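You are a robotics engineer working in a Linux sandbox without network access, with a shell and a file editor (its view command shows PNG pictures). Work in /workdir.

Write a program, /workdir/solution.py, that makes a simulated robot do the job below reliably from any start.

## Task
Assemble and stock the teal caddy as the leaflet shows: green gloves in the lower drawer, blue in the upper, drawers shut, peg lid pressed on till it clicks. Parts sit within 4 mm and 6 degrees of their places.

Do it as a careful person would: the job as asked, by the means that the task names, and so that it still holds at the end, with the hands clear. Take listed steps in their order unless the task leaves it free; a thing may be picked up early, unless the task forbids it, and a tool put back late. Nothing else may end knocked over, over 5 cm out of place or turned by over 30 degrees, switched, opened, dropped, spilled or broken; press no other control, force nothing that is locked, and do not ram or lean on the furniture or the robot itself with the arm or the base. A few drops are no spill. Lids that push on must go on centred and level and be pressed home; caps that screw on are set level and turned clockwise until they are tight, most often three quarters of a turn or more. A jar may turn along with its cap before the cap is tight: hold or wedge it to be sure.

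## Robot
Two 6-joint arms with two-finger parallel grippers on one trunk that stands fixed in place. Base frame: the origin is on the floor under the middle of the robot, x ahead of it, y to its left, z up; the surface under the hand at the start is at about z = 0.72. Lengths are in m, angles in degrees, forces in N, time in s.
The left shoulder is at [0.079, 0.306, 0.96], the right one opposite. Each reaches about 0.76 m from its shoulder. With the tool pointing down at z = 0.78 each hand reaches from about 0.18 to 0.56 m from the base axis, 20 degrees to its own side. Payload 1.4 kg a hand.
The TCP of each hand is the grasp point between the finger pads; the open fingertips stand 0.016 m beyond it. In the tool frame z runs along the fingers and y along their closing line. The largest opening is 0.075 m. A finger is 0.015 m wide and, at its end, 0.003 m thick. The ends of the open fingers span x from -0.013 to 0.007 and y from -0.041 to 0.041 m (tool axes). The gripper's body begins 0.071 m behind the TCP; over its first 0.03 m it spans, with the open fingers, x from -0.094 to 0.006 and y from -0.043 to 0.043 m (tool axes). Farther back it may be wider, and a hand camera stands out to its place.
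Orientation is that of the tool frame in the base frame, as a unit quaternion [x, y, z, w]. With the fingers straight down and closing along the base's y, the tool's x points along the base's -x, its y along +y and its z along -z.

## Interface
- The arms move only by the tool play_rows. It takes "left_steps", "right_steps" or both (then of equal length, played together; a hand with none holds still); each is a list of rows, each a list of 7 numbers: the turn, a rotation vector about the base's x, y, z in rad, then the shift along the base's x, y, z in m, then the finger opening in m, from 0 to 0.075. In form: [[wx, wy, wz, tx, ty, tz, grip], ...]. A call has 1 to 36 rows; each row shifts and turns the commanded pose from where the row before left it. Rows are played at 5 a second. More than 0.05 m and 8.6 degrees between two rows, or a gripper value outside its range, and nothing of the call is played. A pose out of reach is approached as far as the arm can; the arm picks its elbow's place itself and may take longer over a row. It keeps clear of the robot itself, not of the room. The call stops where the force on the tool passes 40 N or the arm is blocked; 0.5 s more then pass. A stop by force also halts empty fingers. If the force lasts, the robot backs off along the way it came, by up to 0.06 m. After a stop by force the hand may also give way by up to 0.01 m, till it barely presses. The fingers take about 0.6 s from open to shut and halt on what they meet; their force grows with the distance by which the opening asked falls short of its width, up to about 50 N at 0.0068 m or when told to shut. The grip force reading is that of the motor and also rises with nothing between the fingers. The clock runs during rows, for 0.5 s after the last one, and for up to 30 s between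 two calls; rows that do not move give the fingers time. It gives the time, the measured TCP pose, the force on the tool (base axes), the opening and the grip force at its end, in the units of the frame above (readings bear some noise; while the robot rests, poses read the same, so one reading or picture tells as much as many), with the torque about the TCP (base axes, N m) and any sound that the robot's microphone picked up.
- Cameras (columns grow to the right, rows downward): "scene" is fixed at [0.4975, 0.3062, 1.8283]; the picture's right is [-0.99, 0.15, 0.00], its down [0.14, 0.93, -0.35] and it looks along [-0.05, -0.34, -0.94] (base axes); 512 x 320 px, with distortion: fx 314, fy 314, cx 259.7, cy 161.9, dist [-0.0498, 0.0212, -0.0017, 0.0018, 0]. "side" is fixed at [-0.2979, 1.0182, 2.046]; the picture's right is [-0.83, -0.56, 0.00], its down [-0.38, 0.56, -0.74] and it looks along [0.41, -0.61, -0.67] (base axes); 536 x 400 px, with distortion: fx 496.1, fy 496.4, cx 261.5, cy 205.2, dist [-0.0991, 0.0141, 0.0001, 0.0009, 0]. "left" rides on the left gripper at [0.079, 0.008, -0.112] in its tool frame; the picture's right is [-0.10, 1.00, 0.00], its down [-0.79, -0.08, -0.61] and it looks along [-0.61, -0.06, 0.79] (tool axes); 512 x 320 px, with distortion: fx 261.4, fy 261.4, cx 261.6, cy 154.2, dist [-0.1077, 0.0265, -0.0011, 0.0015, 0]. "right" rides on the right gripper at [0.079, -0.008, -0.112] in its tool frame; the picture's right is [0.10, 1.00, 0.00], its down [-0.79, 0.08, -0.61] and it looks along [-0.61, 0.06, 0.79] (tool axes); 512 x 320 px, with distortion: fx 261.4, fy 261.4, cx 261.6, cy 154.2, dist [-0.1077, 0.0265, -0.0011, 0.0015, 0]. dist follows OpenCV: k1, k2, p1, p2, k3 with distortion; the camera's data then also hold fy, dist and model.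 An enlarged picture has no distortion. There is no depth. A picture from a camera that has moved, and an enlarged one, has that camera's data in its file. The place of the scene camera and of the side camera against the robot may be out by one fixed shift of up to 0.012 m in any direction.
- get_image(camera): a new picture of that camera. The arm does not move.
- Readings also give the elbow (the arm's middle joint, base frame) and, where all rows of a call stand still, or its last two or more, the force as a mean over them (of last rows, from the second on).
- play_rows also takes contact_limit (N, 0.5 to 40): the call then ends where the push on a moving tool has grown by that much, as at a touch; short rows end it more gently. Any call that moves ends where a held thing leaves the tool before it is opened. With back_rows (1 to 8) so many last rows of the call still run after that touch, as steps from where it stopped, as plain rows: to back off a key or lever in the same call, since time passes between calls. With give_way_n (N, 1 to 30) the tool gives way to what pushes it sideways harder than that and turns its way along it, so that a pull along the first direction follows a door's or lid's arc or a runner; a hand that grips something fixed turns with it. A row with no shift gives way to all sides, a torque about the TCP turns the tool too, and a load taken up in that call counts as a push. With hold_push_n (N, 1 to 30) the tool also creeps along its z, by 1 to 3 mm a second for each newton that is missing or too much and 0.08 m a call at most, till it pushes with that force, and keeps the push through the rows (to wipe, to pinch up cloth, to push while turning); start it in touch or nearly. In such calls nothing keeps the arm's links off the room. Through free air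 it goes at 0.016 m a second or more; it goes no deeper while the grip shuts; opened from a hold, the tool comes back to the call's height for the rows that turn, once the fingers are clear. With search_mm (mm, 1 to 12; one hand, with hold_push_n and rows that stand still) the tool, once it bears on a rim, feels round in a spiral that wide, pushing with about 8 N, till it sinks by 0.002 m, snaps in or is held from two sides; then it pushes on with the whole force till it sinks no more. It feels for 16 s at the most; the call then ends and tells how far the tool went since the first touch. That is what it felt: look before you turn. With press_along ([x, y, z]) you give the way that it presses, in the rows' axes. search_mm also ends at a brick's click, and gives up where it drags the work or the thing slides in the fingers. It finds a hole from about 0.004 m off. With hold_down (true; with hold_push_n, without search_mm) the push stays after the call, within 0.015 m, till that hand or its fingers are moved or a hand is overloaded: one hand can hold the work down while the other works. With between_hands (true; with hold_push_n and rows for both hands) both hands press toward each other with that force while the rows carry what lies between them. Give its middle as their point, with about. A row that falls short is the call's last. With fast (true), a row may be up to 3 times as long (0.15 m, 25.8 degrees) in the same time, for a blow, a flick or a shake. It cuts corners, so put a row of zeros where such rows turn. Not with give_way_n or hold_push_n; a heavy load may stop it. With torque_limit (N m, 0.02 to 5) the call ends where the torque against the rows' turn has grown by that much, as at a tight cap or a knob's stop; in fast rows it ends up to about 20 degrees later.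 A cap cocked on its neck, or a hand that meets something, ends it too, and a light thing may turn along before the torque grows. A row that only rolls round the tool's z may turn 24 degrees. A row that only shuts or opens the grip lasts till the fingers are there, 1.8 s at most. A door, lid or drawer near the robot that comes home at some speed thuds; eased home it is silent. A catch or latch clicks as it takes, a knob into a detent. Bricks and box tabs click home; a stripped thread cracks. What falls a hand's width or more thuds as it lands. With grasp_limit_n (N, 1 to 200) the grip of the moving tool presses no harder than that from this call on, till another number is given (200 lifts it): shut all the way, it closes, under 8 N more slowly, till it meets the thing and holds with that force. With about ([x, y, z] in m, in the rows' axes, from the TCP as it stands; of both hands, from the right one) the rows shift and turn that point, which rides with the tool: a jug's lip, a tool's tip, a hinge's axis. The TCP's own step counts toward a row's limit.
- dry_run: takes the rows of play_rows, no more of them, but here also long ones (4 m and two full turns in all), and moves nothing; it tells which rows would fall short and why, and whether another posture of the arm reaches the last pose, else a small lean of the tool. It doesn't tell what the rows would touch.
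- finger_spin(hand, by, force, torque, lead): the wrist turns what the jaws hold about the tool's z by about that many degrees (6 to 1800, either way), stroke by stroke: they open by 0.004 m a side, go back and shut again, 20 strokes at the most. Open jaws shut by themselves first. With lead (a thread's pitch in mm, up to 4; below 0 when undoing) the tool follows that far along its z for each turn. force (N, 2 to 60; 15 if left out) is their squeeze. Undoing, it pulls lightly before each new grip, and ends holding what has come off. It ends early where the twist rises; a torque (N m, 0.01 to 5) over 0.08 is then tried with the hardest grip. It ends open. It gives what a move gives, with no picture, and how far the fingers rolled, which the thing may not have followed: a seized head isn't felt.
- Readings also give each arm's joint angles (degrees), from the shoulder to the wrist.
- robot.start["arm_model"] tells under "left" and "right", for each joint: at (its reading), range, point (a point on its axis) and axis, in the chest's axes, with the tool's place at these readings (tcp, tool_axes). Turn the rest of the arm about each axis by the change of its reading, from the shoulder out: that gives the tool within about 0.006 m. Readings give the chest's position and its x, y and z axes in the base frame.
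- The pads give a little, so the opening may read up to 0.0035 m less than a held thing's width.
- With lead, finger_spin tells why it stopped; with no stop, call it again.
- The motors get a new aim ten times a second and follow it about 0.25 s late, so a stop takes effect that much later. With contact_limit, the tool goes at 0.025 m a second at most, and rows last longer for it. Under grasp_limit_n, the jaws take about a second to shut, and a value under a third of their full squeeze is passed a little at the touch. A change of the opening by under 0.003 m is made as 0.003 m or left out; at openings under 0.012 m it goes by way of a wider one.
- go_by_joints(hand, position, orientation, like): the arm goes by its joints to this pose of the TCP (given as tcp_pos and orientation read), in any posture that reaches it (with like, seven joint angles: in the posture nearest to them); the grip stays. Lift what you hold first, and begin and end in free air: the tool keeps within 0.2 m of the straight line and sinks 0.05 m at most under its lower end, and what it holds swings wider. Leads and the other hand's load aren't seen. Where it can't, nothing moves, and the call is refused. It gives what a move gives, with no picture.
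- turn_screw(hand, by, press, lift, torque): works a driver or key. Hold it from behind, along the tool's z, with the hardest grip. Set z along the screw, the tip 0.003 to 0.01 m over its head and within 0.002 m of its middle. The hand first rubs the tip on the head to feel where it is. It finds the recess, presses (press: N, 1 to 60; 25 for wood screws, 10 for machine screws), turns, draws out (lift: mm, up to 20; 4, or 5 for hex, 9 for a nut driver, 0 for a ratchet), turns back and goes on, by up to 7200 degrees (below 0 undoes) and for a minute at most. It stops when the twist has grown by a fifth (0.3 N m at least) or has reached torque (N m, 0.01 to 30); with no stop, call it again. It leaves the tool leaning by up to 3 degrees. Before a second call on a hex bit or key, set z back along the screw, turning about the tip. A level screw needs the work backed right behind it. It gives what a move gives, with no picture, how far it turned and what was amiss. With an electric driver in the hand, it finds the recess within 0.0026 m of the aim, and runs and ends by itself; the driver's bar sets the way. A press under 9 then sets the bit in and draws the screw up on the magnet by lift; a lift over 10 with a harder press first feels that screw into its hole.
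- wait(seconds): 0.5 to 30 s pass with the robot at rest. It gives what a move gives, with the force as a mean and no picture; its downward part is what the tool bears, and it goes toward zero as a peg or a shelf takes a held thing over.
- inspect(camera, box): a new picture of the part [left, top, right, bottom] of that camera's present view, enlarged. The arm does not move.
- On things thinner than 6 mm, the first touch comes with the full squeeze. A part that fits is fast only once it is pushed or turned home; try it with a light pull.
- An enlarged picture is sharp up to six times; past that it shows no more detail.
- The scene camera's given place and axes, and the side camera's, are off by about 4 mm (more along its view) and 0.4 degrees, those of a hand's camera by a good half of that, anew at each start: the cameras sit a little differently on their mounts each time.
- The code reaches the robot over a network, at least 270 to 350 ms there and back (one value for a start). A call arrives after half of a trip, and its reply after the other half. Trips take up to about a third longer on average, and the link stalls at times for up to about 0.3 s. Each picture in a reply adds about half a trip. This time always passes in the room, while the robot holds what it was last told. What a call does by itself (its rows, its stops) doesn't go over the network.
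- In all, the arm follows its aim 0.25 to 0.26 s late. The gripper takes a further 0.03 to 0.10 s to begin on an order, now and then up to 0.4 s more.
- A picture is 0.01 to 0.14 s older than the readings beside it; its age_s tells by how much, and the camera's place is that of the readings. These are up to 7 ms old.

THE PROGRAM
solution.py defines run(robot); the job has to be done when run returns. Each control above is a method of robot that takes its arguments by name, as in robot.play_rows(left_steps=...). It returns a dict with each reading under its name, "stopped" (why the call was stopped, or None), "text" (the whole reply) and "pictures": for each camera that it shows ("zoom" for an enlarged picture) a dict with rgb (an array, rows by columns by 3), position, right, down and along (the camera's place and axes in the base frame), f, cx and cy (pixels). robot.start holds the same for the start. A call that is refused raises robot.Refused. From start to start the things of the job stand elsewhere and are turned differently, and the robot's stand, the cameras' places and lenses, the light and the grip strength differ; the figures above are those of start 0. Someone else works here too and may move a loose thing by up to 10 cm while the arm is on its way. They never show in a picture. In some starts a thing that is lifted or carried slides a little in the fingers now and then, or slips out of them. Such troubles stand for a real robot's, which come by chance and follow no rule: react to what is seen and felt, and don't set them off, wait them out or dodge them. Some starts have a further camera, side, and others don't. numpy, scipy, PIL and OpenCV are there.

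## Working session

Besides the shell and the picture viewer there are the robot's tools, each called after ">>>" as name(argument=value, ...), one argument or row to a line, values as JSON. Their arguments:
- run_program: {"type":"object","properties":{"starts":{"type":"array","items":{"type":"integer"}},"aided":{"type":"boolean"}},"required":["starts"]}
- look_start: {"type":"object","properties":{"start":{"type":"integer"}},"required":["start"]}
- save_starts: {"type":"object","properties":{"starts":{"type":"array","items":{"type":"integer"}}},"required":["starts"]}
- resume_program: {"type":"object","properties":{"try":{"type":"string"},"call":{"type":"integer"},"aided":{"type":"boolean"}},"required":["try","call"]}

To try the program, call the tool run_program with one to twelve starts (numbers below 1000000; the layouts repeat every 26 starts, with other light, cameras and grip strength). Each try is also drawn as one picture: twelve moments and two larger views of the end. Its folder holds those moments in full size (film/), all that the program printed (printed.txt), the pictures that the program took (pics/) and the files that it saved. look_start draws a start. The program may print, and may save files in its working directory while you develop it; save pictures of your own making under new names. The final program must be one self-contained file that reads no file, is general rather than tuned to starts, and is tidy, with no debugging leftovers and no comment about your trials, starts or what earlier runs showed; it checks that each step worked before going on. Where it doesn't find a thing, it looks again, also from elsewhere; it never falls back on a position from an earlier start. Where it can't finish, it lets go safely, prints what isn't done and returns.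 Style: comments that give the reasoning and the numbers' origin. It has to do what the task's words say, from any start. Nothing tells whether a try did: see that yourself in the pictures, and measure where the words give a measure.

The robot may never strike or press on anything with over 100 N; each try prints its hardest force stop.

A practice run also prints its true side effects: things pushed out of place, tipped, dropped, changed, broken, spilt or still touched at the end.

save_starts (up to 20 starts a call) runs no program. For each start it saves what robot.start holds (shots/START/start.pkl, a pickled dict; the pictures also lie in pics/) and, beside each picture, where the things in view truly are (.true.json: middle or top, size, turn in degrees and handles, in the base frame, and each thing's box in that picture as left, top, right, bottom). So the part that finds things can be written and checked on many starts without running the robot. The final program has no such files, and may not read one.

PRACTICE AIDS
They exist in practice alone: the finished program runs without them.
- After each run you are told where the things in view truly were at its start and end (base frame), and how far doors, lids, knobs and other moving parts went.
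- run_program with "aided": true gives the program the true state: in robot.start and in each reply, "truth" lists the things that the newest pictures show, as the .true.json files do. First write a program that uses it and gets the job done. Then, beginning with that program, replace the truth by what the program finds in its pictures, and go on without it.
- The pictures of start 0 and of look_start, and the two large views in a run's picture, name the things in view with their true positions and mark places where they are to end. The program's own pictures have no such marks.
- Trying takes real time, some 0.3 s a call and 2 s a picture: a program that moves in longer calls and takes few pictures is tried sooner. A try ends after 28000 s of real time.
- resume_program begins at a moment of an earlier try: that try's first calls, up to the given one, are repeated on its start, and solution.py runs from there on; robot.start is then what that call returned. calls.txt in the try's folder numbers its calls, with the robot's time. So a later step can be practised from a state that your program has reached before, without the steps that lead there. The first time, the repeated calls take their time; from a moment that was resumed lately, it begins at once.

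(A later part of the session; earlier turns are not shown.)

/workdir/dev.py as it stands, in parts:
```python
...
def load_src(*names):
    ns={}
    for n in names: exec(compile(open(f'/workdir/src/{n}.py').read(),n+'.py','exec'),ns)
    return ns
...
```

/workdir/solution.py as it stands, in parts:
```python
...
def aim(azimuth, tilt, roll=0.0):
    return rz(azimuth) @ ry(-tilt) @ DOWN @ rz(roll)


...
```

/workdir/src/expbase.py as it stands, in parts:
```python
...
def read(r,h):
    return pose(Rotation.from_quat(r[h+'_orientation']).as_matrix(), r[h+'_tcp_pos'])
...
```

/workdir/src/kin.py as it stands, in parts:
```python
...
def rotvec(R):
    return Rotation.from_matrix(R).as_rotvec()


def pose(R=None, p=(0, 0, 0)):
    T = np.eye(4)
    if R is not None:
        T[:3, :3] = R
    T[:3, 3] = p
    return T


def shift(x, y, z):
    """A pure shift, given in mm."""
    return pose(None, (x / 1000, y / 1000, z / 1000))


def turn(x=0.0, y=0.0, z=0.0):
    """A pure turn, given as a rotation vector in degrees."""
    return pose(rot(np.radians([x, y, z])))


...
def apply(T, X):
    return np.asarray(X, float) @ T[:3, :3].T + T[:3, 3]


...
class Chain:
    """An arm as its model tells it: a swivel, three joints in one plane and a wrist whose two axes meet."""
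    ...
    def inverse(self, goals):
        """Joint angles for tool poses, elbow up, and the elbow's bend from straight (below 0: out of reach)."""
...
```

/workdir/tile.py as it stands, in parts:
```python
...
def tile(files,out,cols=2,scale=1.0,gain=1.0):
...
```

```bash
cd /workdir; cat > src/shapes.py <<'EOF'


# ---------------------------------------------------------------- shapes

# The parts tray's floor: the table top at 0.72 and 4 mm of tray.
TRAY_Z = 0.724
# Colours as they show from above in neutral light, in which the tray is GREY.
GREY, WHITE, TEAL, BLACK, DARK = (112, 114, 118), (215, 215, 215), (42, 135, 135), (48, 48, 48), (70, 72, 75)


class Solid:
    """A convex piece of a thing: its bounding planes and its edges, in the thing's frame."""

    def __init__(self, corners, faces, colour, sharp):
        self.corners = V = np.asarray(corners, float)
        self.faces, self.colour, self.sharp = faces, np.asarray(colour, float), sharp
        self.middle = V.mean(0)
        self.radius = np.linalg.norm(V - self.middle, axis=1).max()
        normals, sides = [], {}
        for k, face in enumerate(faces):
            P = V[face] - V[face].mean(0)
            n = np.cross(P, np.roll(P, -1, 0)).sum(0)
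            normals.append(n / np.linalg.norm(n) * np.sign(n @ (V[face[0]] - self.middle)))
            for a, b in zip(face, face[1:] + face[:1]):
                sides.setdefault((min(a, b), max(a, b)), []).append(k)
        self.normals = np.array(normals)
        self.offsets = np.array([n @ V[face].mean(0) for n, face in zip(self.normals, faces)])
        self.edges = np.array(list(sides))
        self.edge_faces = np.array(list(sides.values()))
        a, b = self.normals[self.edge_faces.T]
        # Facets of a round wall meet at under 30 degrees: those edges show only as outline.
        self.crease = (a * b).sum(1) < 0.86


def loft(foot, top, colour, sharp=True):
    """The solid between two rings of corners. One that isn't sharp hides things but has no edges to fit."""
    n = len(foot)
    faces = [list(range(n)), list(range(n, 2 * n))] + [[i, (i + 1) % n, n + (i + 1) % n, n + i] for i in range(n)]
    return Solid(np.vstack([foot, top]) / 1000.0, faces, colour, sharp)


def box(x, y, z, colour, sharp=True):
    ring = [(x[0], y[0]), (x[1], y[0]), (x[1], y[1]), (x[0], y[1])]
    return loft([p + (z[0],) for p in ring], [p + (z[1],) for p in ring], colour, sharp)


def lathe(*steps):
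    """A round thing from (height, radius, colour of the stretch above)."""
    a = np.arange(24) * math.pi / 12
    # 1.005: a 24-sided ring is on average that much narrower than the circle through its corners.
    ring = lambda z, r: np.c_[1.005 * r * np.cos(a), 1.005 * r * np.sin(a), np.full(24, z)]
    return [loft(ring(*low[:2]), ring(*high[:2]), low[2]) for low, high in zip(steps, steps[1:]) if high[0] > low[0]]


def rim(x, y, z, thick, colour):
    inner = (y[0] + thick, y[1] - thick)
    return [box(x, (y[0], inner[0]), z, colour), box(x, (inner[1], y[1]), z, colour),
            box((x[0], x[0] + thick), inner, z, colour), box((x[1] - thick, x[1]), inner, z, colour)]


def caddy_shape():
    """The caddy about the middle of its foot: its front is toward -x, the drawer tower toward +y."""
    side = [(-75, 3), (75, 3), (75, 61.6), (10.5, 61.6), (-75, 39.3)]
    solids = [loft([(x, -130, z) for x, z in side], [(x, -127, z) for x, z in side], TEAL)]
    blocks = [((-75, 75), (-130, 130), (0, 3)),
              ((-75, 75), (127, 130), (3, 104.5)), ((-75, 75), (25, 28), (3, 104.5)), ((72, 75), (28, 127), (3, 104.5)),
              ((72, 75), (-127, 25), (3, 61.6)), ((-75, -72), (-127, 25), (3, 39.3)),
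              ((-75, 72), (28, 35.4), (49.5, 52.7)), ((-75, 72), (119.6, 127), (49.5, 52.7))]
    for a, b in (-5.3, -2.5), (2.5, 5.3):
        blocks += [((a, b), (-127, -123.4), (3, 48.6)), ((a, b), (21.4, 25), (3, 48.6))]
        for y in -25, -77:
            blocks += [((-29.8, -8.3), (y + a, y + b), (3, 11.5)), ((-72, -68.4), (y + a, y + b), (3, 31))]
        blocks += [((8.3, 29.8), (a - 51, b - 51), (3, 11.5)), ((68.4, 72), (a - 51, b - 51), (3, 37))]
    return solids + [box(*block, TEAL) for block in blocks]


def divider_shape(length, height):
    return [box((-length / 2, length / 2), (-2, 2), (0, height), WHITE)]


def holder_shape(length):
    return [box((-length / 2, length / 2), y, (0, 13.4), DARK) for y in ((-6.4, -2.5), (2.5, 6.4))]


def drawer_shape():
    """A drawer about the middle of its box's foot, the handle toward -x."""
    x, y = (-73.3, 73.3), (-47.5, 47.5)
    return [box(x, y, (0, 3), WHITE), box((-93.3, x[0]), (-4.7, 4.7), (12, 34), WHITE)] + rim(x, y, (3, 42.6), 2.8, WHITE)


def lid_shape():
    x, y = (-75, 75), (-52.5, 52.5)
    return ([box((-71.5, 71.5), (-49, 49), (0, 5), WHITE), box(x, y, (5, 7.6), WHITE)] + rim(x, y, (7.6, 17.2), 2.8, WHITE)
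            + lathe((7.6, 11, WHITE), (41, 11, WHITE), (45, 8, WHITE)))


def glove_shape(glove, band):
    return [box(x, (-27.5, 27.5), (0, 20), colour) for x, colour in (((-55, -23), glove), ((-23, 23), band), ((23, 55), glove))]


def hand_shape(opening):
    """The fingers at this opening (m) and the gripper's body, in the tool's frame."""
    # Each ring: z, its span in x, and how far its inner and outer face lie outside the opening.
    rings = [(13.5, -5.6, 4.9, 0.1, 3.3), (-1, -18.7, 4.3, 0, 5.2), (-26, -40.9, 5.7, 1.5, 12.2),
             (-54, -85, 5.3, 5, 24.6), (-64.5, -85, 5.3, 5, 24.6)]
    solids = [box((-92, 6), (-48, 48), (-88, -67), BLACK, False)]
    for side in -1, 1:
        y = lambda outside: side * (500 * opening + outside)
        corners = [[(a, y(i), z), (b, y(i), z), (b, y(o), z), (a, y(o), z)] for z, a, b, i, o in rings]
        solids += [loft(low, high, BLACK) for low, high in zip(corners, corners[1:])]
    return solids


def wrist_shape(camera_y):
    """What lies behind the gripper's body: the motors, and the camera on its stalk."""
    return [box((-80, -8), (-36, 36), (-250, -88), BLACK), box((-8, 70), (-10, 10), (-140, -110), BLACK),
            box((64, 99), (camera_y - 14, camera_y + 14), (-135, -99), BLACK)]


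def skin(solids, step):
    """Points about this far apart all over the solids."""
    points = []
    for s in solids:
        for face in s.faces:
            a = s.corners[face[0]]
            for b, c in zip(s.corners[face[1:]], s.corners[face[2:]]):
                n = int(max(np.linalg.norm(b - a), np.linalg.norm(c - a), np.linalg.norm(c - b)) / step) + 1
                i, j = np.tril_indices(n + 1)
                points.append(a + np.outer(i, b - a) / n + np.outer(j, c - b) / n)
    points = np.vstack(points)
    return points[np.unique(np.round(points / (0.6 * step)), axis=0, return_index=True)[1]]
EOF
cat > /tmp/scan.py <<'EOF'
import sys; sys.path.insert(0,'/workdir')
from dev import *
ns=load_src('kin','shapes'); globals().update(ns)
d=pickle.load(open(f'/workdir/shots/0/start.pkl','rb'))
C={h:Chain(d['arm_model'][h],pose(None,d['chest position'])) for h in ('left','right')}
class Relief:
    GAPS=(0,2,4,7,11)
    def __init__(s,things,centre):
        s.o=np.array(centre[:2])-0.35
        H=np.full((700,700),TRAY_Z,np.float32)
        for T,solids in things:
            for so in solids:
                V=apply(T,so.corners); px=np.round((V[:,1::-1]-s.o[::-1])*1000).astype(np.int32)
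                m=np.zeros(H.shape,np.uint8); cv2.fillConvexPoly(m,cv2.convexHull(px),1)
                i,j=np.nonzero(m)
                if not len(i): continue
                N=so.normals@T[:3,:3].T; off=so.offsets+N@T[:3,3]; up=N[:,2]>.3
                z=((off[up]-(np.c_[i,j]/1000+s.o)@N[up,:2].T)/N[up,2]).min(1)
                H[i,j]=np.maximum(H[i,j],np.minimum(z,V[:,2].max()))
        s.maps=[cv2.dilate(H,cv2.getStructuringElement(cv2.MORPH_ELLIPSE,(2*r+1,2*r+1)))+r/1000 for r in s.GAPS]
    def room(s,Ts,P):
        out=np.full(len(Ts),-1.0); P=P.astype(np.float32)
        for a in range(0,len(Ts),200):
            T=Ts[a:a+200].astype(np.float32); X=P@T[:,:3,:3].transpose(0,2,1)+T[:,None,:3,3]
            ij=np.clip(((X[...,:2]-s.o.astype(np.float32))*1000+.5).astype(np.int32),0,699); k=ij[...,0]*700+ij[...,1]
            for r,m in zip(s.GAPS,s.maps): out[a:a+200][(X[...,2]>m.ravel()[k]).all(1)]=r
        return out
R=lambda r,h:lathe((0,r,WHITE),(h,r,WHITE))
def bottle(r,h,rc,hs): return lathe((0,r,WHITE),(hs,r,WHITE),(hs,rc,WHITE),(h,rc,WHITE))
LAY=dict(caddy=(caddy_shape(),-5,193),long=(divider_shape(151,58),0,0),hl=(holder_shape(79),0,0),
 **{f's{i}':(divider_shape(69,46),-165,y) for i,y in enumerate((56,98,140))},**{f'h{i}':(holder_shape(40),-165,y) for i,y in enumerate((56,98,140))},
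 d1=(drawer_shape(),5,403),d2=(drawer_shape(),5,530),green=(glove_shape(WHITE,WHITE),-190,535),blue=(glove_shape(WHITE,WHITE),-190,440),tape=(R(24.5,25),-215,360),
 pink=(bottle(19,112,10,92),-140,-125),red=([box((-18,18),(-28,28),(0,80),WHITE)],-140,-45),brown=(bottle(14.5,78,9,60),-225,5),yellow=(R(19.5,80),-225,-60),purple=(R(17.5,75),-225,-130),lid=(lid_shape(),5,-100),
 tray=(rim((-190,190),(-390,390),(0,14),4,GREY),-90,205))
STANDS=[(.57,-.21),(.57,-.26),(.62,-.21),(.62,-.26),(.62,-.31),(.62,-.36),(.67,-.21),(.67,-.31),(.67,-.36)]
def world(ld): return {k:[pose(None,[ld[0]+x/1000,ld[1]+y/1000,TRAY_Z]),s] for k,(s,x,y) in LAY.items()}
from functools import lru_cache
@lru_cache(None)
def hand(op,h): return skin(hand_shape(op)+wrist_shape(8 if h=='left' else -8),0.005)
def ease(h,Ts):
    c=C[h]; q,b=c.inverse(Ts); m=np.minimum(q-c.range[:,0],c.range[:,1]-q).min(1)
    return np.degrees(b),np.degrees(m)
def reach(h,Ts):
    b,m=ease(h,Ts); b2,m2=ease(h,shift(0,0,70)@Ts); return np.minimum(b,b2),np.minimum(m,m2)
if __name__=='__main__':
  print(len(hand(.02,'right')))
  par=[(t,s,dep) for t in range(0,75,5) for s in range(-70,71,10) for dep in (3,)]
  G=np.array([shift(s,0,58-dep)@aim(0,t) for t,s,dep in par])
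  for ld in STANDS:
    W=world(ld); rel=Relief(W.values(),W['long'][0][:3,3])
    Tp=W['long'][0]@G; b,m=reach('right',Tp); r=rel.room(Tp,hand(.02,'right'))
    ok=(b>25)&(m>6)&(r>=4)
    others=Relief([v for k,v in W.items() if k!='caddy'],W['caddy'][0][:3,3])
    foot=skin([box((-75,75),(-130,130),(12,13),TEAL)],.003)
    local=Relief([(pose(None,[0,0,TRAY_Z]),caddy_shape())],[0,0])
    seat=shift(0,-51,3)@turn(z=90)
    r2=local.room(pose(None,[0,0,TRAY_Z])@seat@G,hand(.012,'right')); ok&=r2>=4
    res=[]
    cp=[(dx,dy,yaw) for dx in range(-50,11,5) for dy in range(-40,31,10) for yaw in range(-24,3,2)]
    TC=np.array([W['caddy'][0]@shift(dx,dy,0)@turn(z=yaw) for dx,dy,yaw in cp]); rc=others.room(TC,foot)
    for c,T,rr in zip(cp,TC,rc):
        if rr<4: continue
        b2,m2=reach('right',T@seat@G[ok]); sc=np.where(m2>6,np.minimum(b2,b[ok]),-9); i=sc.argmax()
        res.append((round(sc[i]),c,np.array(par)[ok][i].tolist(),rr))
    res.sort(key=lambda r:-r[0]); print(ld,ok.sum(),'stay',[r for r in res if r[1]==(0,0,0)],'\n   best',res[:3],'\n   yaw0',[r for r in res if r[1][2]==0][:2],'\n   gap7',[r for r in res if r[3]>=7][:2])
EOF
time python3 /tmp/scan.py
```

```text
9635
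(0.57, -0.21) 56 stay [(30, (0, 0, 0), [40, -50, 3], np.float64(11.0))] 
   best [(72, (-25, -20, -14), [40, -50, 3], np.float64(4.0)), (72, (-20, -20, -16), [40, -50, 3], np.float64(4.0)), (71, (-15, -20, -16), [40, -50, 3], np.float64(7.0))] 
   yaw0 [(58, (-45, -40, 0), [40, -50, 3], np.float64(4.0)), (57, (-45, -30, 0), [40, -50, 3], np.float64(4.0))] 
   gap7 [(71, (-15, -20, -16), [40, -50, 3], np.float64(7.0)), (70, (-15, -10, -16), [40, -50, 3], np.float64(7.0))]
(0.57, -0.26) 61 stay [(32, (0, 0, 0), [40, -50, 3], np.float64(11.0))] 
   best [(73, (-20, -20, -16), [40, -50, 3], np.float64(4.0)), (72, (-25, -20, -14), [40, -50, 3], np.float64(4.0)), (71, (-15, -20, -16), [40, -50, 3], np.float64(7.0))] 
   yaw0 [(59, (-45, -40, 0), [45, 50, 3], np.float64(4.0)), (58, (-45, -30, 0), [45, 50, 3], np.float64(4.0))] 
   gap7 [(71, (-15, -20, -16), [40, -50, 3], np.float64(7.0)), (71, (-15, -10, -16), [40, -50, 3], np.float64(7.0))]
(0.62, -0.21) 31 stay [(-9, (0, 0, 0), [15, -60, 3], np.float64(11.0))] 
   best [(52, (-20, -20, -16), [40, -50, 3], np.float64(4.0)), (50, (-25, -20, -14), [40, -50, 3], np.float64(4.0)), (49, (-15, -20, -16), [40, -50, 3], np.float64(7.0))] 
   yaw0 [(28, (-45, -40, 0), [40, -50, 3], np.float64(4.0)), (27, (-45, -30, 0), [40, -50, 3], np.float64(4.0))] 
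   gap7 [(49, (-15, -20, -16), [40, -50, 3], np.float64(7.0)), (49, (-15, -10, -16), [40, -50, 3], np.float64(7.0))]
(0.62, -0.26) 36 stay [(-9, (0, 0, 0), [10, -60, 3], np.float64(11.0))] 
   best [(53, (-20, -20, -16), [40, -50, 3], np.float64(4.0)), (51, (-25, -20, -14), [40, -50, 3], np.float64(4.0)), (50, (-15, -20, -16), [40, -50, 3], np.float64(7.0))] 
   yaw0 [(30, (-45, -40, 0), [45, 50, 3], np.float64(4.0)), (29, (-45, -30, 0), [45, 50, 3], np.float64(4.0))] 
   gap7 [(50, (-15, -20, -16), [40, -50, 3], np.float64(7.0)), (50, (-15, -10, -16), [40, -50, 3], np.float64(7.0))]
(0.62, -0.31) 36 stay [(-9, (0, 0, 0), [10, -60, 3], np.float64(11.0))] 
   best [(51, (-20, -20, -16), [40, -50, 3], np.float64(4.0)), (49, (-25, -20, -14), [40, -50, 3], np.float64(4.0)), (49, (-15, -10, -16), [40, -50, 3], np.float64(7.0))] 
   yaw0 [(30, (-45, -40, 0), [45, 50, 3], np.float64(4.0)), (30, (-45, -30, 0), [45, 50, 3], np.float64(4.0))] 
   gap7 [(49, (-15, -10, -16), [40, -50, 3], np.float64(7.0)), (48, (-15, -20, -16), [40, -50, 3], np.float64(7.0))]
(0.62, -0.36) 34 stay [(-9, (0, 0, 0), [10, -60, 3], np.float64(11.0))] 
   best [(46, (-20, -20, -16), [40, -50, 3], np.float64(4.0)), (46, (-15, 0, -16), [40, -50, 3], np.float64(4.0)), (44, (-25, -20, -14), [40, -50, 3], np.float64(4.0))] 
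   yaw0 [(30, (-45, 0, 0), [45, 50, 3], np.float64(4.0)), (30, (-45, 10, 0), [45, 50, 3], np.float64(4.0))] 
   gap7 [(44, (-15, -10, -16), [40, -50, 3], np.float64(7.0)), (43, (-15, -20, -16), [40, -50, 3], np.float64(7.0))]
(0.67, -0.21) 10 stay [(-9, (0, 0, 0), [25, -60, 3], np.float64(11.0))] 
   best [(12, (-20, -20, -16), [40, -50, 3], np.float64(4.0)), (5, (-25, -20, -14), [40, -50, 3], np.float64(4.0)), (-1, (-15, -20, -16), [40, -50, 3], np.float64(7.0))] 
   yaw0 [(-9, (-45, -40, 0), [25, -60, 3], np.float64(4.0)), (-9, (-45, -30, 0), [25, -60, 3], np.float64(4.0))] 
   gap7 [(-1, (-15, -20, -16), [40, -50, 3], np.float64(7.0)), (-1, (-15, -10, -16), [40, -50, 3], np.float64(7.0))]
(0.67, -0.31) 11 stay [(-9, (0, 0, 0), [25, -60, 3], np.float64(11.0))] 
   best [(8, (-20, -20, -16), [40, -50, 3], np.float64(4.0)), (-1, (-25, -20, -14), [40, -50, 3], np.float64(4.0)), (-1, (-15, -10, -16), [40, -50, 3], np.float64(7.0))] 
   yaw0 [(-9, (-45, -40, 0), [25, -60, 3], np.float64(4.0)), (-9, (-45, -30, 0), [25, -60, 3], np.float64(4.0))] 
   gap7 [(-1, (-15, -10, -16), [40, -50, 3], np.float64(7.0)), (-2, (-15, -20, -16), [40, -50, 3], np.float64(7.0))]
(0.67, -0.36) 10 stay [(-9, (0, 0, 0), [25, -60, 3], np.float64(11.0))] 
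   best [(-3, (-20, -20, -16), [40, -50, 3], np.float64(4.0)), (-4, (-15, -10, -16), [40, -50, 3], np.float64(7.0)), (-4, (-15, 0, -16), [40, -50, 3], np.float64(4.0))] 
   yaw0 [(-9, (-45, -40, 0), [25, -60, 3], np.float64(4.0)), (-9, (-45, -30, 0), [25, -60, 3], np.float64(4.0))] 
   gap7 [(-4, (-15, -10, -16), [40, -50, 3], np.float64(7.0)), (-5, (-15, -20, -16), [40, -50, 3], np.float64(7.0))]
real	0m16.127s
user	0m15.715s
sys	0m0.552s
```

```bash
cd /workdir; cat > /tmp/scan2.py <<'EOF'
exec(open('/tmp/scan.py').read().split("if __name__")[0])
from scipy import ndimage
W=world((.67,-.31))
others=Relief([v for k,v in W.items() if k!='caddy'],W['caddy'][0][:3,3])
a=np.linspace(-1,1,60)
foot=np.vstack([np.c_[a*75,np.full(60,s*130),np.full(60,12.5)] for s in(-1,1)]+[np.c_[np.full(60,s*75),a*130,np.full(60,12.5)] for s in(-1,1)])/1000
DX,DY,YW=np.arange(-150,31,4),np.arange(-72,113,4),np.arange(-100,101,2)
DX=DX+2
cp=np.array(list(itertools.product(DX,DY,YW)))
TC=np.tile(np.eye(4),(len(cp),1,1)); c,s=np.cos(np.radians(cp[:,2])),np.sin(np.radians(cp[:,2])); TC[:,0,0]=TC[:,1,1]=c; TC[:,1,0]=s; TC[:,0,1]=-s; TC[:,:2,3]=cp[:,:2]/1000
rc=others.room(W['caddy'][0]@TC,foot).reshape(len(DX),len(DY),len(YW))
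for g in (2,4,7):
    L,n=ndimage.label(rc>=g,np.ones((3,3,3))); l=L[list(DX).index(0),list(DY).index(0),list(YW).index(0)]
    print('gap',g)
    for k,y in enumerate(YW):
        if y%10==0 or -30<y<0:
            m=(L[:,:,k]==l); f=rc[:,:,k]>=g
            if m.any(): i,j=np.nonzero(m); print('  ',y,'conn dx',DX[i].min(),DX[i].max(),'dy',DY[j].min(),DY[j].max())
            elif f.any(): i,j=np.nonzero(f); print('  ',y,'   sep dx',DX[i].min(),DX[i].max(),'dy',DY[j].min(),DY[j].max())
EOF
time python3 /tmp/scan2.py
```

```text
gap 2
   -100    sep dx -124 -44 dy -64 80
   -90    sep dx -136 -32 dy -72 84
   -80    sep dx -124 -44 dy -72 60
   -70    sep dx -120 -84 dy -72 32
   -60    sep dx -116 -88 dy -72 -44
   -50    sep dx -120 -96 dy -72 -36
   -40    sep dx -124 -104 dy -56 -32
   -30    sep dx -136 -108 dy -56 -28
   -28    sep dx -140 -112 dy -56 -24
   -26    sep dx -144 -112 dy -60 20
   -24    sep dx -144 -100 dy -60 16
   -22    sep dx -148 -96 dy -64 20
   -20 conn dx -20 -20 dy -32 -32
   -18 conn dx -20 -16 dy -28 12
   -16 conn dx -24 -12 dy -36 12
   -14 conn dx -24 -8 dy -40 12
   -12 conn dx -28 -4 dy -40 16
   -10 conn dx -32 0 dy -44 20
   -8 conn dx -36 4 dy -44 20
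   -6 conn dx -36 8 dy -48 24
   -4 conn dx -40 12 dy -48 24
   -2 conn dx -44 16 dy -52 28
   0 conn dx -48 20 dy -52 28
   10 conn dx -56 0 dy -48 16
   20 conn dx -64 -20 dy -40 8
   30 conn dx -92 -32 dy -36 52
   40 conn dx -104 -44 dy -28 64
   50 conn dx -108 -52 dy -12 72
   60 conn dx -104 -52 dy -4 80
   70 conn dx -104 -52 dy 8 80
   80 conn dx -124 -44 dy 16 80
   90 conn dx -136 -32 dy 32 84
   100 conn dx -124 -44 dy 44 60
gap 4
   -100    sep dx -124 -48 dy -60 80
   -90    sep dx -136 -36 dy -48 80
   -80    sep dx -124 -48 dy -72 60
   -70    sep dx -116 -88 dy -72 28
   -60    sep dx -116 -92 dy -72 -48
   -50    sep dx -116 -100 dy -72 -40
   -40    sep dx -124 -104 dy -56 -36
   -30    sep dx -136 -112 dy -52 -32
   -28    sep dx -136 -112 dy -56 -32
   -26    sep dx -140 -112 dy -56 -28
   -24    sep dx -144 -116 dy -60 -28
   -22    sep dx -148 -100 dy -60 16
   -20    sep dx -148 -104 dy -60 16
   -18 conn dx -20 -16 dy -28 -16
   -16 conn dx -20 -12 dy -36 8
   -14 conn dx -24 -8 dy -36 12
   -12 conn dx -24 -4 dy -36 12
   -10 conn dx -28 0 dy -40 16
   -8 conn dx -32 4 dy -44 20
   -6 conn dx -36 8 dy -48 20
   -4 conn dx -40 12 dy -48 24
   -2 conn dx -40 16 dy -48 24
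   0 conn dx -44 20 dy -52 24
   10 conn dx -56 0 dy -48 16
   20 conn dx -60 -20 dy -36 8
   30 conn dx -88 -36 dy -32 44
   40 conn dx -104 -48 dy -20 64
   50 conn dx -108 -52 dy -8 72
   60 conn dx -104 -56 dy 0 76
   70 conn dx -100 -52 dy 8 80
   80 conn dx -124 -48 dy 20 80
   90 conn dx -136 -36 dy 36 80
   100 conn dx -124 -48 dy 44 60
gap 7
   -100    sep dx -120 -48 dy -56 76
   -90    sep dx -132 -40 dy -48 76
   -80    sep dx -120 -72 dy -72 56
   -70    sep dx -104 -92 dy -72 -60
   -60    sep dx -112 -96 dy -72 -52
   -50    sep dx -112 -104 dy -68 -48
   -40    sep dx -120 -112 dy -52 -44
   -30    sep dx -132 -116 dy -52 -36
   -28    sep dx -136 -116 dy -52 -32
   -26    sep dx -136 -116 dy -52 -32
   -24    sep dx -140 -116 dy -56 -32
   -22    sep dx -144 -120 dy -56 -28
   -20    sep dx -148 -120 dy -56 -28
   -18    sep dx -148 -120 dy -56 -28
   -16 conn dx -16 -16 dy -20 -12
   -14 conn dx -20 -12 dy -32 8
   -12 conn dx -24 -8 dy -36 8
   -10 conn dx -24 -4 dy -36 12
   -8 conn dx -28 0 dy -40 16
   -6 conn dx -32 4 dy -44 20
   -4 conn dx -36 8 dy -44 20
   -2 conn dx -40 12 dy -48 20
   0 conn dx -40 16 dy -48 24
   10 conn dx -52 -4 dy -44 12
   20 conn dx -56 -24 dy -32 4
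   30 conn dx -60 -40 dy -28 4
   40 conn dx -100 -48 dy -12 56
   50 conn dx -104 -56 dy 0 68
   60 conn dx -100 -60 dy 8 72
   70 conn dx -92 -56 dy 12 72
   80 conn dx -120 -48 dy 24 76
   90 conn dx -132 -40 dy 36 76
   100 conn dx -120 -72 dy 48 56
real	0m3.:00s
user	0m4.033s
sys	0m0.124s
```

```bash
cd /workdir; cat > /tmp/scan3.py <<'EOF'
exec(open('/tmp/scan.py').read().split("if __name__")[0])
@lru_cache(None)
def hand(op,h): return skin(hand_shape(op)+wrist_shape(8 if h=='left' else -8),0.008)
SEAT=dict(long=shift(0,-51,3)@turn(z=90),s0=shift(-37,-77,3),s1=shift(37,-51,3),s2=shift(-37,-25,3),d1=shift(-1.3,77.5,3),green=shift(-1.3,77.5,6),d2=shift(-1.3,77.5,52.7),blue=shift(-1.3,77.5,55.7),
 lid=shift(0,77.5,100),tape=shift(0,77.5,107.6),red=shift(37,-90,3),pink=shift(37,-12,3),brown=shift(-37,1,3),yellow=shift(-37,-51,3),purple=shift(-37,-103,3))
ORDER=['long','s1','s2','s0','d1','green','d2','blue','lid','tape','pink','red','brown','yellow','purple']
def fam(n):
    az=range(-60,61,10); tl=range(0,61,5)
    if n[0]=='s': return 4,[(0,t,s,0,46-3) for t in tl for s in range(-25,26,10)]
    if n[0]=='d': return 9.4,[(0,t,-87,0,z) for t in tl for z in (22,26,30)]
    if n in('green','blue'): return 55,[(0,t,s,0,z) for t in tl for s in range(-50,1,10) for z in (16,20,24)]
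    if n=='lid': return 22,[(a,t,0,0,z) for a in az for t in tl for z in (32,36)]
    if n=='tape': return 49,[(a,t,0,0,z) for a in az for t in tl for z in (18,22)]
    if n=='red': return 56,[(0,t,s,0,z) for t in tl for z in (72,77) for s in(-10,0)]
    w,z=dict(pink=(20,105),brown=(18,72),yellow=(39,74),purple=(35,69))[n]
    return w,[(a,t,0,0,z) for a in az for t in tl]
for ld in STANDS:
  for dx in ((0,) if ld[0]<.6 else (-35,)):
    W=world(ld); W['caddy'][0]=W['caddy'][0]@shift(dx,0,0); print(ld,dx)
    for n in ORDER:
        goal=W['caddy'][0]@SEAT[n]
        if n!='long':
            w,par=fam(n); G=np.array([shift(*p[2:])@aim(*p[:2]) for p in par]); Tp=W[n][0]@G
            relp=Relief(W.values(),W[n][0][:3,3]); relq=Relief([v for k,v in W.items() if k!=n],goal[:3,3])
            Tq=goal@G
            if n=='green': Tq=shift(0,0,30)@Tq
            if n=='blue': Tq=shift(0,0,8)@Tq
            out=[]
            for h in C:
                b,m=reach(h,Tp); b2,m2=reach(h,Tq); b=np.minimum(b,b2); m=np.minimum(m,m2)
                if n[0]=='d': b3,m3=reach(h,shift(-155,0,0)@Tq); b=np.minimum(b,b3); m=np.minimum(m,m3)
                ok=np.flatnonzero((b>15)&(m>4))
                if not len(ok): continue
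                r1=relp.room(Tp[ok],hand((w+12)/1000,h)); r2=relq.room(Tq[ok],hand((w+4)/1000,h))
                sc=np.minimum(np.minimum(r1,r2)*6,np.minimum(b[ok],m[ok]*4))+.01*b[ok]; i=sc.argmax()
                out.append((h,par[ok[i]],'bend %d lim %d room %d %d'%(b[ok[i]],m[ok[i]],r1[i],r2[i])))
            print('   ',n,*out)
        W[n][0]=goal
EOF
time python3 /tmp/scan3.py
```

```text
(0.57, -0.21) 0
    s1 ('left', (0, 60, 5, 0, 43), 'bend 39 lim 38 room 4 0') ('right', (0, 50, 5, 0, 43), 'bend 64 lim 37 room 4 4')
    s2 ('left', (0, 60, -25, 0, 43), 'bend 79 lim 38 room 4 4') ('right', (0, 60, -25, 0, 43), 'bend 98 lim 33 room 4 4')
    s0 ('left', (0, 60, -25, 0, 43), 'bend 64 lim 35 room 4 4') ('right', (0, 60, -25, 0, 43), 'bend 108 lim 19 room 4 4')
    d1 ('left', (0, 40, -87, 0, 30), 'bend 89 lim 39 room 0 11') ('right', (0, 60, -87, 0, 26), 'bend 15 lim 27 room -1 -1')
    green ('left', (0, 55, -30, 0, 24), 'bend 89 lim 4 room -1 -1')
    d2 ('left', (0, 40, -87, 0, 30), 'bend 84 lim 41 room 0 11')
    blue ('left', (0, 45, -40, 0, 24), 'bend 78 lim 11 room 4 4') ('right', (0, 60, -50, 0, 16), 'bend 28 lim 31 room -1 -1')
    lid ('right', (50, 55, 0, 0, 32), 'bend 55 lim 41 room 4 11')
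    tape ('left', (-30, 50, 0, 0, 18), 'bend 74 lim 16 room 4 4') ('right', (40, 50, 0, 0, 18), 'bend 49 lim 61 room 4 4')
    pink ('right', (30, 60, 0, 0, 105), 'bend 73 lim 29 room 2 11')
    red ('right', (0, 60, -10, 0, 72), 'bend 86 lim 16 room 4 4')
    brown ('left', (-50, 60, 0, 0, 72), 'bend 84 lim 59 room 2 -1') ('right', (40, 60, 0, 0, 72), 'bend 94 lim 6 room 2 2')
    yellow ('left', (-20, 60, 0, 0, 74), 'bend 38 lim 44 room 4 7') ('right', (40, 60, 0, 0, 74), 'bend 100 lim 9 room 4 11')
    purple ('left', (-60, 60, 0, 0, 69), 'bend 29 lim 41 room 4 -1') ('right', (20, 60, 0, 0, 69), 'bend 108 lim 6 room 4 4')
(0.57, -0.26) 0
    s1 ('left', (0, 60, -25, 0, 43), 'bend 27 lim 35 room 4 -1') ('right', (0, 50, 5, 0, 43), 'bend 73 lim 29 room 4 4')
    s2 ('left', (0, 60, -25, 0, 43), 'bend 65 lim 36 room 4 4') ('right', (0, 60, -25, 0, 43), 'bend 107 lim 24 room 4 4')
    s0 ('left', (0, 60, -25, 0, 43), 'bend 39 lim 34 room 4 4') ('right', (0, 60, -25, 0, 43), 'bend 114 lim 12 room 4 4')
    d1 ('left', (0, 40, -87, 0, 30), 'bend 78 lim 51 room 0 11') ('right', (0, 60, -87, 0, 26), 'bend 50 lim 35 room -1 -1')
    green ('left', (0, 55, -30, 0, 24), 'bend 79 lim 4 room -1 -1')
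    d2 ('left', (0, 40, -87, 0, 30), 'bend 74 lim 49 room 0 11')
    blue ('left', (0, 45, -40, 0, 24), 'bend 67 lim 17 room 4 4') ('right', (0, 45, -40, 0, 24), 'bend 44 lim 45 room 4 4')
    lid ('right', (50, 55, 0, 0, 32), 'bend 65 lim 38 room 4 11')
    tape ('left', (-30, 50, 0, 0, 18), 'bend 66 lim 22 room 4 4') ('right', (30, 50, 0, 0, 18), 'bend 62 lim 62 room 4 4')
    pink ('right', (20, 60, 0, 0, 105), 'bend 81 lim 29 room 2 11')
    red ('right', (0, 60, -10, 0, 72), 'bend 92 lim 15 room 4 4')
    brown ('left', (-60, 60, 0, 0, 72), 'bend 69 lim 62 room 2 -1') ('right', (40, 60, 0, 0, 72), 'bend 100 lim 7 room 2 2')
    yellow ('left', (-60, 60, 0, 0, 74), 'bend 42 lim 49 room 4 -1') ('right', (30, 60, 0, 0, 74), 'bend 107 lim 9 room 4 7')
    purple ('right', (20, 60, 0, 0, 69), 'bend 112 lim 13 room 4 4')
(0.62, -0.21) -35
    s1 ('left', (0, 60, -25, 0, 43), 'bend 46 lim 40 room 4 -1') ('right', (0, 40, -5, 0, 43), 'bend 44 lim 53 room 4 4')
    s2 ('left', (0, 60, -25, 0, 43), 'bend 76 lim 41 room 4 4') ('right', (0, 60, -25, 0, 43), 'bend 95 lim 41 room 4 4')
    s0 ('left', (0, 60, -25, 0, 43), 'bend 57 lim 38 room 4 4') ('right', (0, 60, -25, 0, 43), 'bend 104 lim 28 room 4 4')
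    d1 ('left', (0, 40, -87, 0, 30), 'bend 85 lim 41 room 0 11')
    green ('left', (0, 55, -50, 0, 16), 'bend 91 lim 10 room -1 -1')
    d2 ('left', (0, 40, -87, 0, 30), 'bend 81 lim 43 room 0 11')
    blue ('left', (0, 45, -40, 0, 24), 'bend 74 lim 22 room 4 4') ('right', (0, 60, -50, 0, 16), 'bend 19 lim 31 room -1 -1')
    lid ('right', (50, 55, 0, 0, 32), 'bend 49 lim 42 room 4 11')
    tape ('left', (-20, 50, 0, 0, 18), 'bend 69 lim 27 room 4 4') ('right', (30, 50, 0, 0, 18), 'bend 42 lim 54 room 4 4')
    pink ('right', (30, 60, 0, 0, 105), 'bend 68 lim 40 room 2 11')
    red ('right', (0, 60, -10, 0, 72), 'bend 81 lim 28 room 4 4')
    brown ('left', (-60, 60, 0, 0, 72), 'bend 76 lim 59 room 2 -1') ('right', (30, 60, 0, 0, 72), 'bend 91 lim 14 room 2 4')
    yellow ('left', (-20, 60, 0, 0, 74), 'bend 26 lim 38 room 4 7') ('right', (30, 60, 0, 0, 74), 'bend 98 lim 15 room 4 7')
    purple ('right', (20, 60, 0, 0, 69), 'bend 104 lim 16 room 4 4')
(0.62, -0.26) -35
    s1 ('left', (0, 60, -25, 0, 43), 'bend 16 lim 28 room 4 -1') ('right', (0, 40, -5, 0, 43), 'bend 55 lim 47 room 4 4')
    s2 ('left', (0, 60, -25, 0, 43), 'bend 61 lim 39 room 4 4') ('right', (0, 60, -25, 0, 43), 'bend 104 lim 33 room 4 4')
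    s0 ('left', (0, 60, -25, 0, 43), 'bend 28 lim 37 room 4 4') ('right', (0, 60, -25, 0, 43), 'bend 111 lim 23 room 4 4')
    d1 ('left', (0, 40, -87, 0, 30), 'bend 75 lim 52 room 0 11') ('right', (0, 60, -87, 0, 30), 'bend 32 lim 37 room -1 -1')
    green ('left', (0, 55, -50, 0, 16), 'bend 81 lim 10 room -1 -1')
    d2 ('left', (0, 40, -87, 0, 30), 'bend 70 lim 54 room 0 11')
    blue ('left', (0, 45, -40, 0, 24), 'bend 62 lim 27 room 4 4') ('right', (0, 45, -40, 0, 24), 'bend 34 lim 45 room 4 4')
    lid ('right', (30, 50, 0, 0, 32), 'bend 55 lim 56 room 4 11')
    tape ('left', (-30, 50, 0, 0, 18), 'bend 61 lim 32 room 4 4') ('right', (30, 50, 0, 0, 18), 'bend 56 lim 65 room 4 4')
    pink ('right', (20, 60, 0, 0, 105), 'bend 76 lim 40 room 2 11')
    red ('right', (0, 60, -10, 0, 72), 'bend 87 lim 27 room 4 4')
    brown ('left', (-60, 60, 0, 0, 72), 'bend 60 lim 57 room 2 -1') ('right', (30, 60, 0, 0, 72), 'bend 98 lim 14 room 2 4')
    yellow ('left', (-60, 60, 0, 0, 74), 'bend 25 lim 37 room 4 -1') ('right', (20, 60, 0, 0, 74), 'bend 104 lim 14 room 4 7')
    purple ('right', (20, 60, 0, 0, 69), 'bend 108 lim 22 room 4 4')
(0.62, -0.31) -35
    s1 ('right', (0, 40, -5, 0, 43), 'bend 63 lim 42 room 4 4')
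    s2 ('left', (0, 60, -25, 0, 43), 'bend 40 lim 38 room 4 4') ('right', (0, 60, -25, 0, 43), 'bend 111 lim 26 room 4 4')
    s0 ('right', (0, 60, -25, 0, 43), 'bend 116 lim 18 room 4 4')
    d1 ('left', (0, 40, -87, 0, 30), 'bend 61 lim 54 room 0 11') ('right', (0, 60, -87, 0, 30), 'bend 56 lim 35 room -1 -1')
    green ('left', (0, 60, -50, 0, 24), 'bend 73 lim 4 room -1 -1') ('right', (0, 60, -50, 0, 16), 'bend 25 lim 33 room -1 -1')
    d2 ('left', (0, 40, -87, 0, 30), 'bend 55 lim 54 room 0 11')
    blue ('left', (0, 45, -40, 0, 24), 'bend 47 lim 34 room 4 4') ('right', (0, 45, -40, 0, 24), 'bend 59 lim 50 room 4 4')
    lid ('right', (30, 50, 0, 0, 32), 'bend 61 lim 53 room 4 11')
    tape ('left', (-30, 50, 0, 0, 18), 'bend 49 lim 39 room 4 4') ('right', (30, 50, 0, 0, 18), 'bend 66 lim 57 room 4 4')
    pink ('right', (20, 60, 0, 0, 105), 'bend 81 lim 46 room 2 11')
    red ('right', (0, 60, -10, 0, 72), 'bend 92 lim 29 room 4 4')
    brown ('left', (-60, 60, 0, 0, 72), 'bend 36 lim 46 room 2 -1') ('right', (20, 60, 0, 0, 72), 'bend 103 lim 13 room 2 2')
    yellow ('right', (20, 60, 0, 0, 74), 'bend 108 lim 19 room 4 7')
    purple ('right', (10, 60, 0, 0, 69), 'bend 111 lim 24 room 4 4')
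(0.62, -0.36) -35
    s1 ('right', (0, 40, -5, 0, 43), 'bend 67 lim 39 room 4 4')
    s2 ('right', (0, 60, -25, 0, 43), 'bend 116 lim 21 room 4 4')
    s0 ('right', (0, 60, -25, 0, 43), 'bend 119 lim 17 room 4 4')
    d1 ('left', (0, 40, -87, 0, 30), 'bend 42 lim 52 room 0 11') ('right', (0, 40, -87, 0, 30), 'bend 44 lim 35 room 0 11')
    green ('left', (0, 60, -50, 0, 16), 'bend 59 lim 12 room -1 -1') ('right', (0, 60, -50, 0, 20), 'bend 56 lim 34 room -1 -1')
    d2 ('left', (0, 40, -87, 0, 30), 'bend 35 lim 43 room 0 11')
    blue ('left', (0, 45, -40, 0, 24), 'bend 21 lim 33 room 4 4') ('right', (0, 45, -40, 0, 24), 'bend 77 lim 51 room 4 4')
    lid ('right', (30, 50, 0, 0, 32), 'bend 51 lim 49 room 4 11')
    tape ('left', (-40, 50, 0, 0, 18), 'bend 31 lim 43 room 4 4') ('right', (20, 50, 0, 0, 18), 'bend 73 lim 50 room 4 4')
    pink ('right', (10, 60, 0, 0, 105), 'bend 86 lim 49 room 2 11')
    red ('right', (0, 60, -10, 0, 72), 'bend 94 lim 32 room 4 4')
    brown ('right', (20, 60, 0, 0, 72), 'bend 108 lim 17 room 2 2')
    yellow ('right', (10, 60, 0, 0, 74), 'bend 111 lim 21 room 4 7')
    purple ('right', (0, 60, 0, 0, 69), 'bend 112 lim 28 room 4 4')
(0.67, -0.21) -35
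    s1 ('left', (0, 60, -25, 0, 43), 'bend 15 lim 27 room 4 -1') ('right', (0, 60, -25, 0, 43), 'bend 65 lim 42 room 4 -1')
    s2 ('left', (0, 60, -25, 0, 43), 'bend 63 lim 45 room 4 4') ('right', (0, 60, -25, 0, 43), 'bend 83 lim 48 room 4 4')
    s0 ('left', (0, 60, -25, 0, 43), 'bend 44 lim 41 room 4 4') ('right', (0, 60, -25, 0, 43), 'bend 92 lim 36 room 4 4')
    d1 ('left', (0, 40, -87, 0, 30), 'bend 71 lim 49 room 0 11')
    green ('left', (0, 60, -50, 0, 16), 'bend 83 lim 10 room -1 -1')
    d2 ('left', (0, 40, -87, 0, 30), 'bend 66 lim 51 room 0 11')
    blue ('left', (0, 45, -40, 0, 24), 'bend 57 lim 34 room 4 4')
    lid ('right', (50, 55, 0, 0, 32), 'bend 16 lim 28 room 4 11')
    tape ('left', (-20, 50, 0, 0, 18), 'bend 50 lim 38 room 4 4') ('right', (30, 60, 0, 0, 18), 'bend 41 lim 53 room -1 7')
    pink ('right', (20, 60, 0, 0, 105), 'bend 48 lim 47 room 2 11')
    red ('right', (0, 60, -10, 0, 72), 'bend 64 lim 40 room 4 4')
    brown ('left', (-50, 60, 0, 0, 72), 'bend 65 lim 60 room 2 -1') ('right', (30, 60, 0, 0, 72), 'bend 77 lim 26 room 2 4')
    yellow ('left', (-60, 60, 0, 0, 74), 'bend 38 lim 47 room 4 -1') ('right', (20, 60, 0, 0, 74), 'bend 84 lim 23 room 4 7')
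    purple ('right', (20, 60, 0, 0, 69), 'bend 90 lim 27 room 4 4')
(0.67, -0.31) -35
    s1 ('right', (0, 40, -5, 0, 43), 'bend 38 lim 50 room 4 4')
    s2 ('right', (0, 60, -25, 0, 43), 'bend 98 lim 34 room 4 4')
    s0 ('right', (0, 60, -25, 0, 43), 'bend 103 lim 28 room 4 4')
    d1 ('left', (0, 40, -87, 0, 30), 'bend 43 lim 53 room 0 11') ('right', (0, 60, -87, 0, 30), 'bend 37 lim 41 room -1 -1')
    green ('left', (0, 60, -50, 0, 16), 'bend 60 lim 14 room -1 -1')
    d2 ('left', (0, 40, -87, 0, 30), 'bend 36 lim 47 room 0 11')
    blue ('left', (0, 45, -40, 0, 24), 'bend 20 lim 32 room 4 4') ('right', (0, 45, -40, 0, 24), 'bend 49 lim 52 room 4 4')
    lid ('right', (30, 50, 0, 0, 32), 'bend 36 lim 46 room 4 11')
    tape ('left', (-30, 50, 0, 0, 18), 'bend 18 lim 30 room 4 4') ('right', (20, 50, 0, 0, 18), 'bend 46 lim 57 room 4 4')
    pink ('right', (20, 60, 0, 0, 105), 'bend 64 lim 49 room 2 11')
    red ('right', (0, 60, -10, 0, 72), 'bend 76 lim 41 room 4 4')
    brown ('right', (20, 60, 0, 0, 72), 'bend 90 lim 24 room 2 2')
    yellow ('right', (10, 60, 0, 0, 74), 'bend 94 lim 26 room 4 7')
    purple ('right', (10, 60, 0, 0, 69), 'bend 97 lim 34 room 4 4')
(0.67, -0.36) -35
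    s1 ('right', (0, 40, -5, 0, 43), 'bend 44 lim 52 room 4 4')
    s2 ('right', (0, 60, -25, 0, 43), 'bend 103 lim 30 room 4 4')
    s0 ('right', (0, 60, -25, 0, 43), 'bend 106 lim 26 room 4 4')
    d1 ('left', (0, 60, -87, 0, 30), 'bend 56 lim 37 room -1 -1') ('right', (0, 60, -87, 0, 30), 'bend 56 lim 31 room -1 -1')
    green ('left', (0, 60, -50, 0, 16), 'bend 42 lim 20 room -1 -1') ('right', (0, 60, -50, 0, 20), 'bend 48 lim 37 room -1 -1')
    d2 ('left', (0, 60, -87, 0, 22), 'bend 53 lim 37 room -1 11')
    blue ('left', (0, 60, -50, 0, 16), 'bend 39 lim 37 room -1 -1') ('right', (0, 45, -40, 0, 24), 'bend 63 lim 53 room 4 4')
    lid ('right', (30, 50, 0, 0, 32), 'bend 18 lim 30 room 4 11')
    tape ('left', (-30, 60, 0, 0, 18), 'bend 29 lim 36 room -1 7') ('right', (20, 50, 0, 0, 18), 'bend 55 lim 59 room 4 4')
    pink ('right', (10, 60, 0, 0, 105), 'bend 69 lim 53 room 2 11')
    red ('right', (0, 60, -10, 0, 72), 'bend 78 lim 43 room 4 4')
    brown ('right', (20, 60, 0, 0, 72), 'bend 94 lim 28 room 2 2')
    yellow ('right', (10, 60, 0, 0, 74), 'bend 97 lim 31 room 4 7')
    purple ('right', (0, 60, 0, 0, 69), 'bend 99 lim 37 room 4 4')
real	0m45.901s
user	0m45.969s
sys	0m0.100s
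```

```bash
cd /workdir
cat > src/exp5.py <<'EOF'

import pickle
def read(r,h): return pose(Rotation.from_quat(r[h+'_orientation']).as_matrix(), r[h+'_tcp_pos'])
def run(robot):
    S=robot.start; H=('left','right'); cmd={h:read(S,h) for h in H}; log=[]
    def go(goal,n=None,still=0,tag=''):
        d={h:(goal[h][:3,3]-cmd[h][:3,3],rotvec(goal[h][:3,:3]@cmd[h][:3,:3].T)) for h in H}
        n=n or max(1,max(int(np.ceil(max(np.linalg.norm(a)/.035,np.linalg.norm(b)/.12))) for a,b in d.values()))
        r=robot.play_rows(**{h+'_steps':[list(map(float,np.r_[d[h][1]/n,d[h][0]/n,.075]))]*n+[[0,0,0,0,0,0,.075]]*still for h in H})
        cmd.update(goal); log.append((tag,dict(cmd),{k:v for k,v in r.items() if k!='pictures'}))
    go({'left':pose(None,[.2,.46,.96])@aim(45,10),'right':pose(None,[.2,-.44,.96])@aim(-45,10)},tag='park')
    p=robot.get_image(camera='scene')['pictures']['scene']
    ld=[t for t in S['truth'] if t['name']=='grey parts tray'][0]['centre']
    X=np.array([[ld[0]+a,ld[1]+b,.74] for a in(-.19,.19) for b in(-.39,.39)])-p['position']
    uv=np.c_[X@p['right'],X@p['down']]/(X@p['along'])[:,None]*p['f']+[p['cx'],p['cy']]
    lo=np.maximum(uv.min(0),0).astype(int); hi=np.minimum(uv.max(0),[512,320]).astype(int)
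    z=robot.inspect(camera='scene',box=[*map(int,lo),*map(int,hi)])['pictures']['zoom']; print(lo,hi,z['rgb'].shape,z['f']/p['f'],z['cx'],z['cy'],np.array(z['along'])-p['along'])
    rng=np.random.default_rng(1)
    for base in ({'left':pose(None,[.42,.2,.90])@aim(0,35),'right':pose(None,[.48,-.2,.90])@aim(0,35)},):
        go(base,tag='base')
        for k in range(40):
            s=rng.choice([1,3,10]); go({h:shift(*rng.normal(0,s,3))@base[h]@turn(*rng.normal(0,s/3,3)) for h in H},n=2,tag='r')
            if k%8==0: r=robot.wait(seconds=2); log.append(('wait',dict(cmd),{k:v for k,v in r.items() if k!='pictures'}))
    pickle.dump((S['arm_model'],log),open('log.pkl','wb'))
EOF
cat src/kin.py src/exp5.py > solution.py
```

```text
(no output)
```

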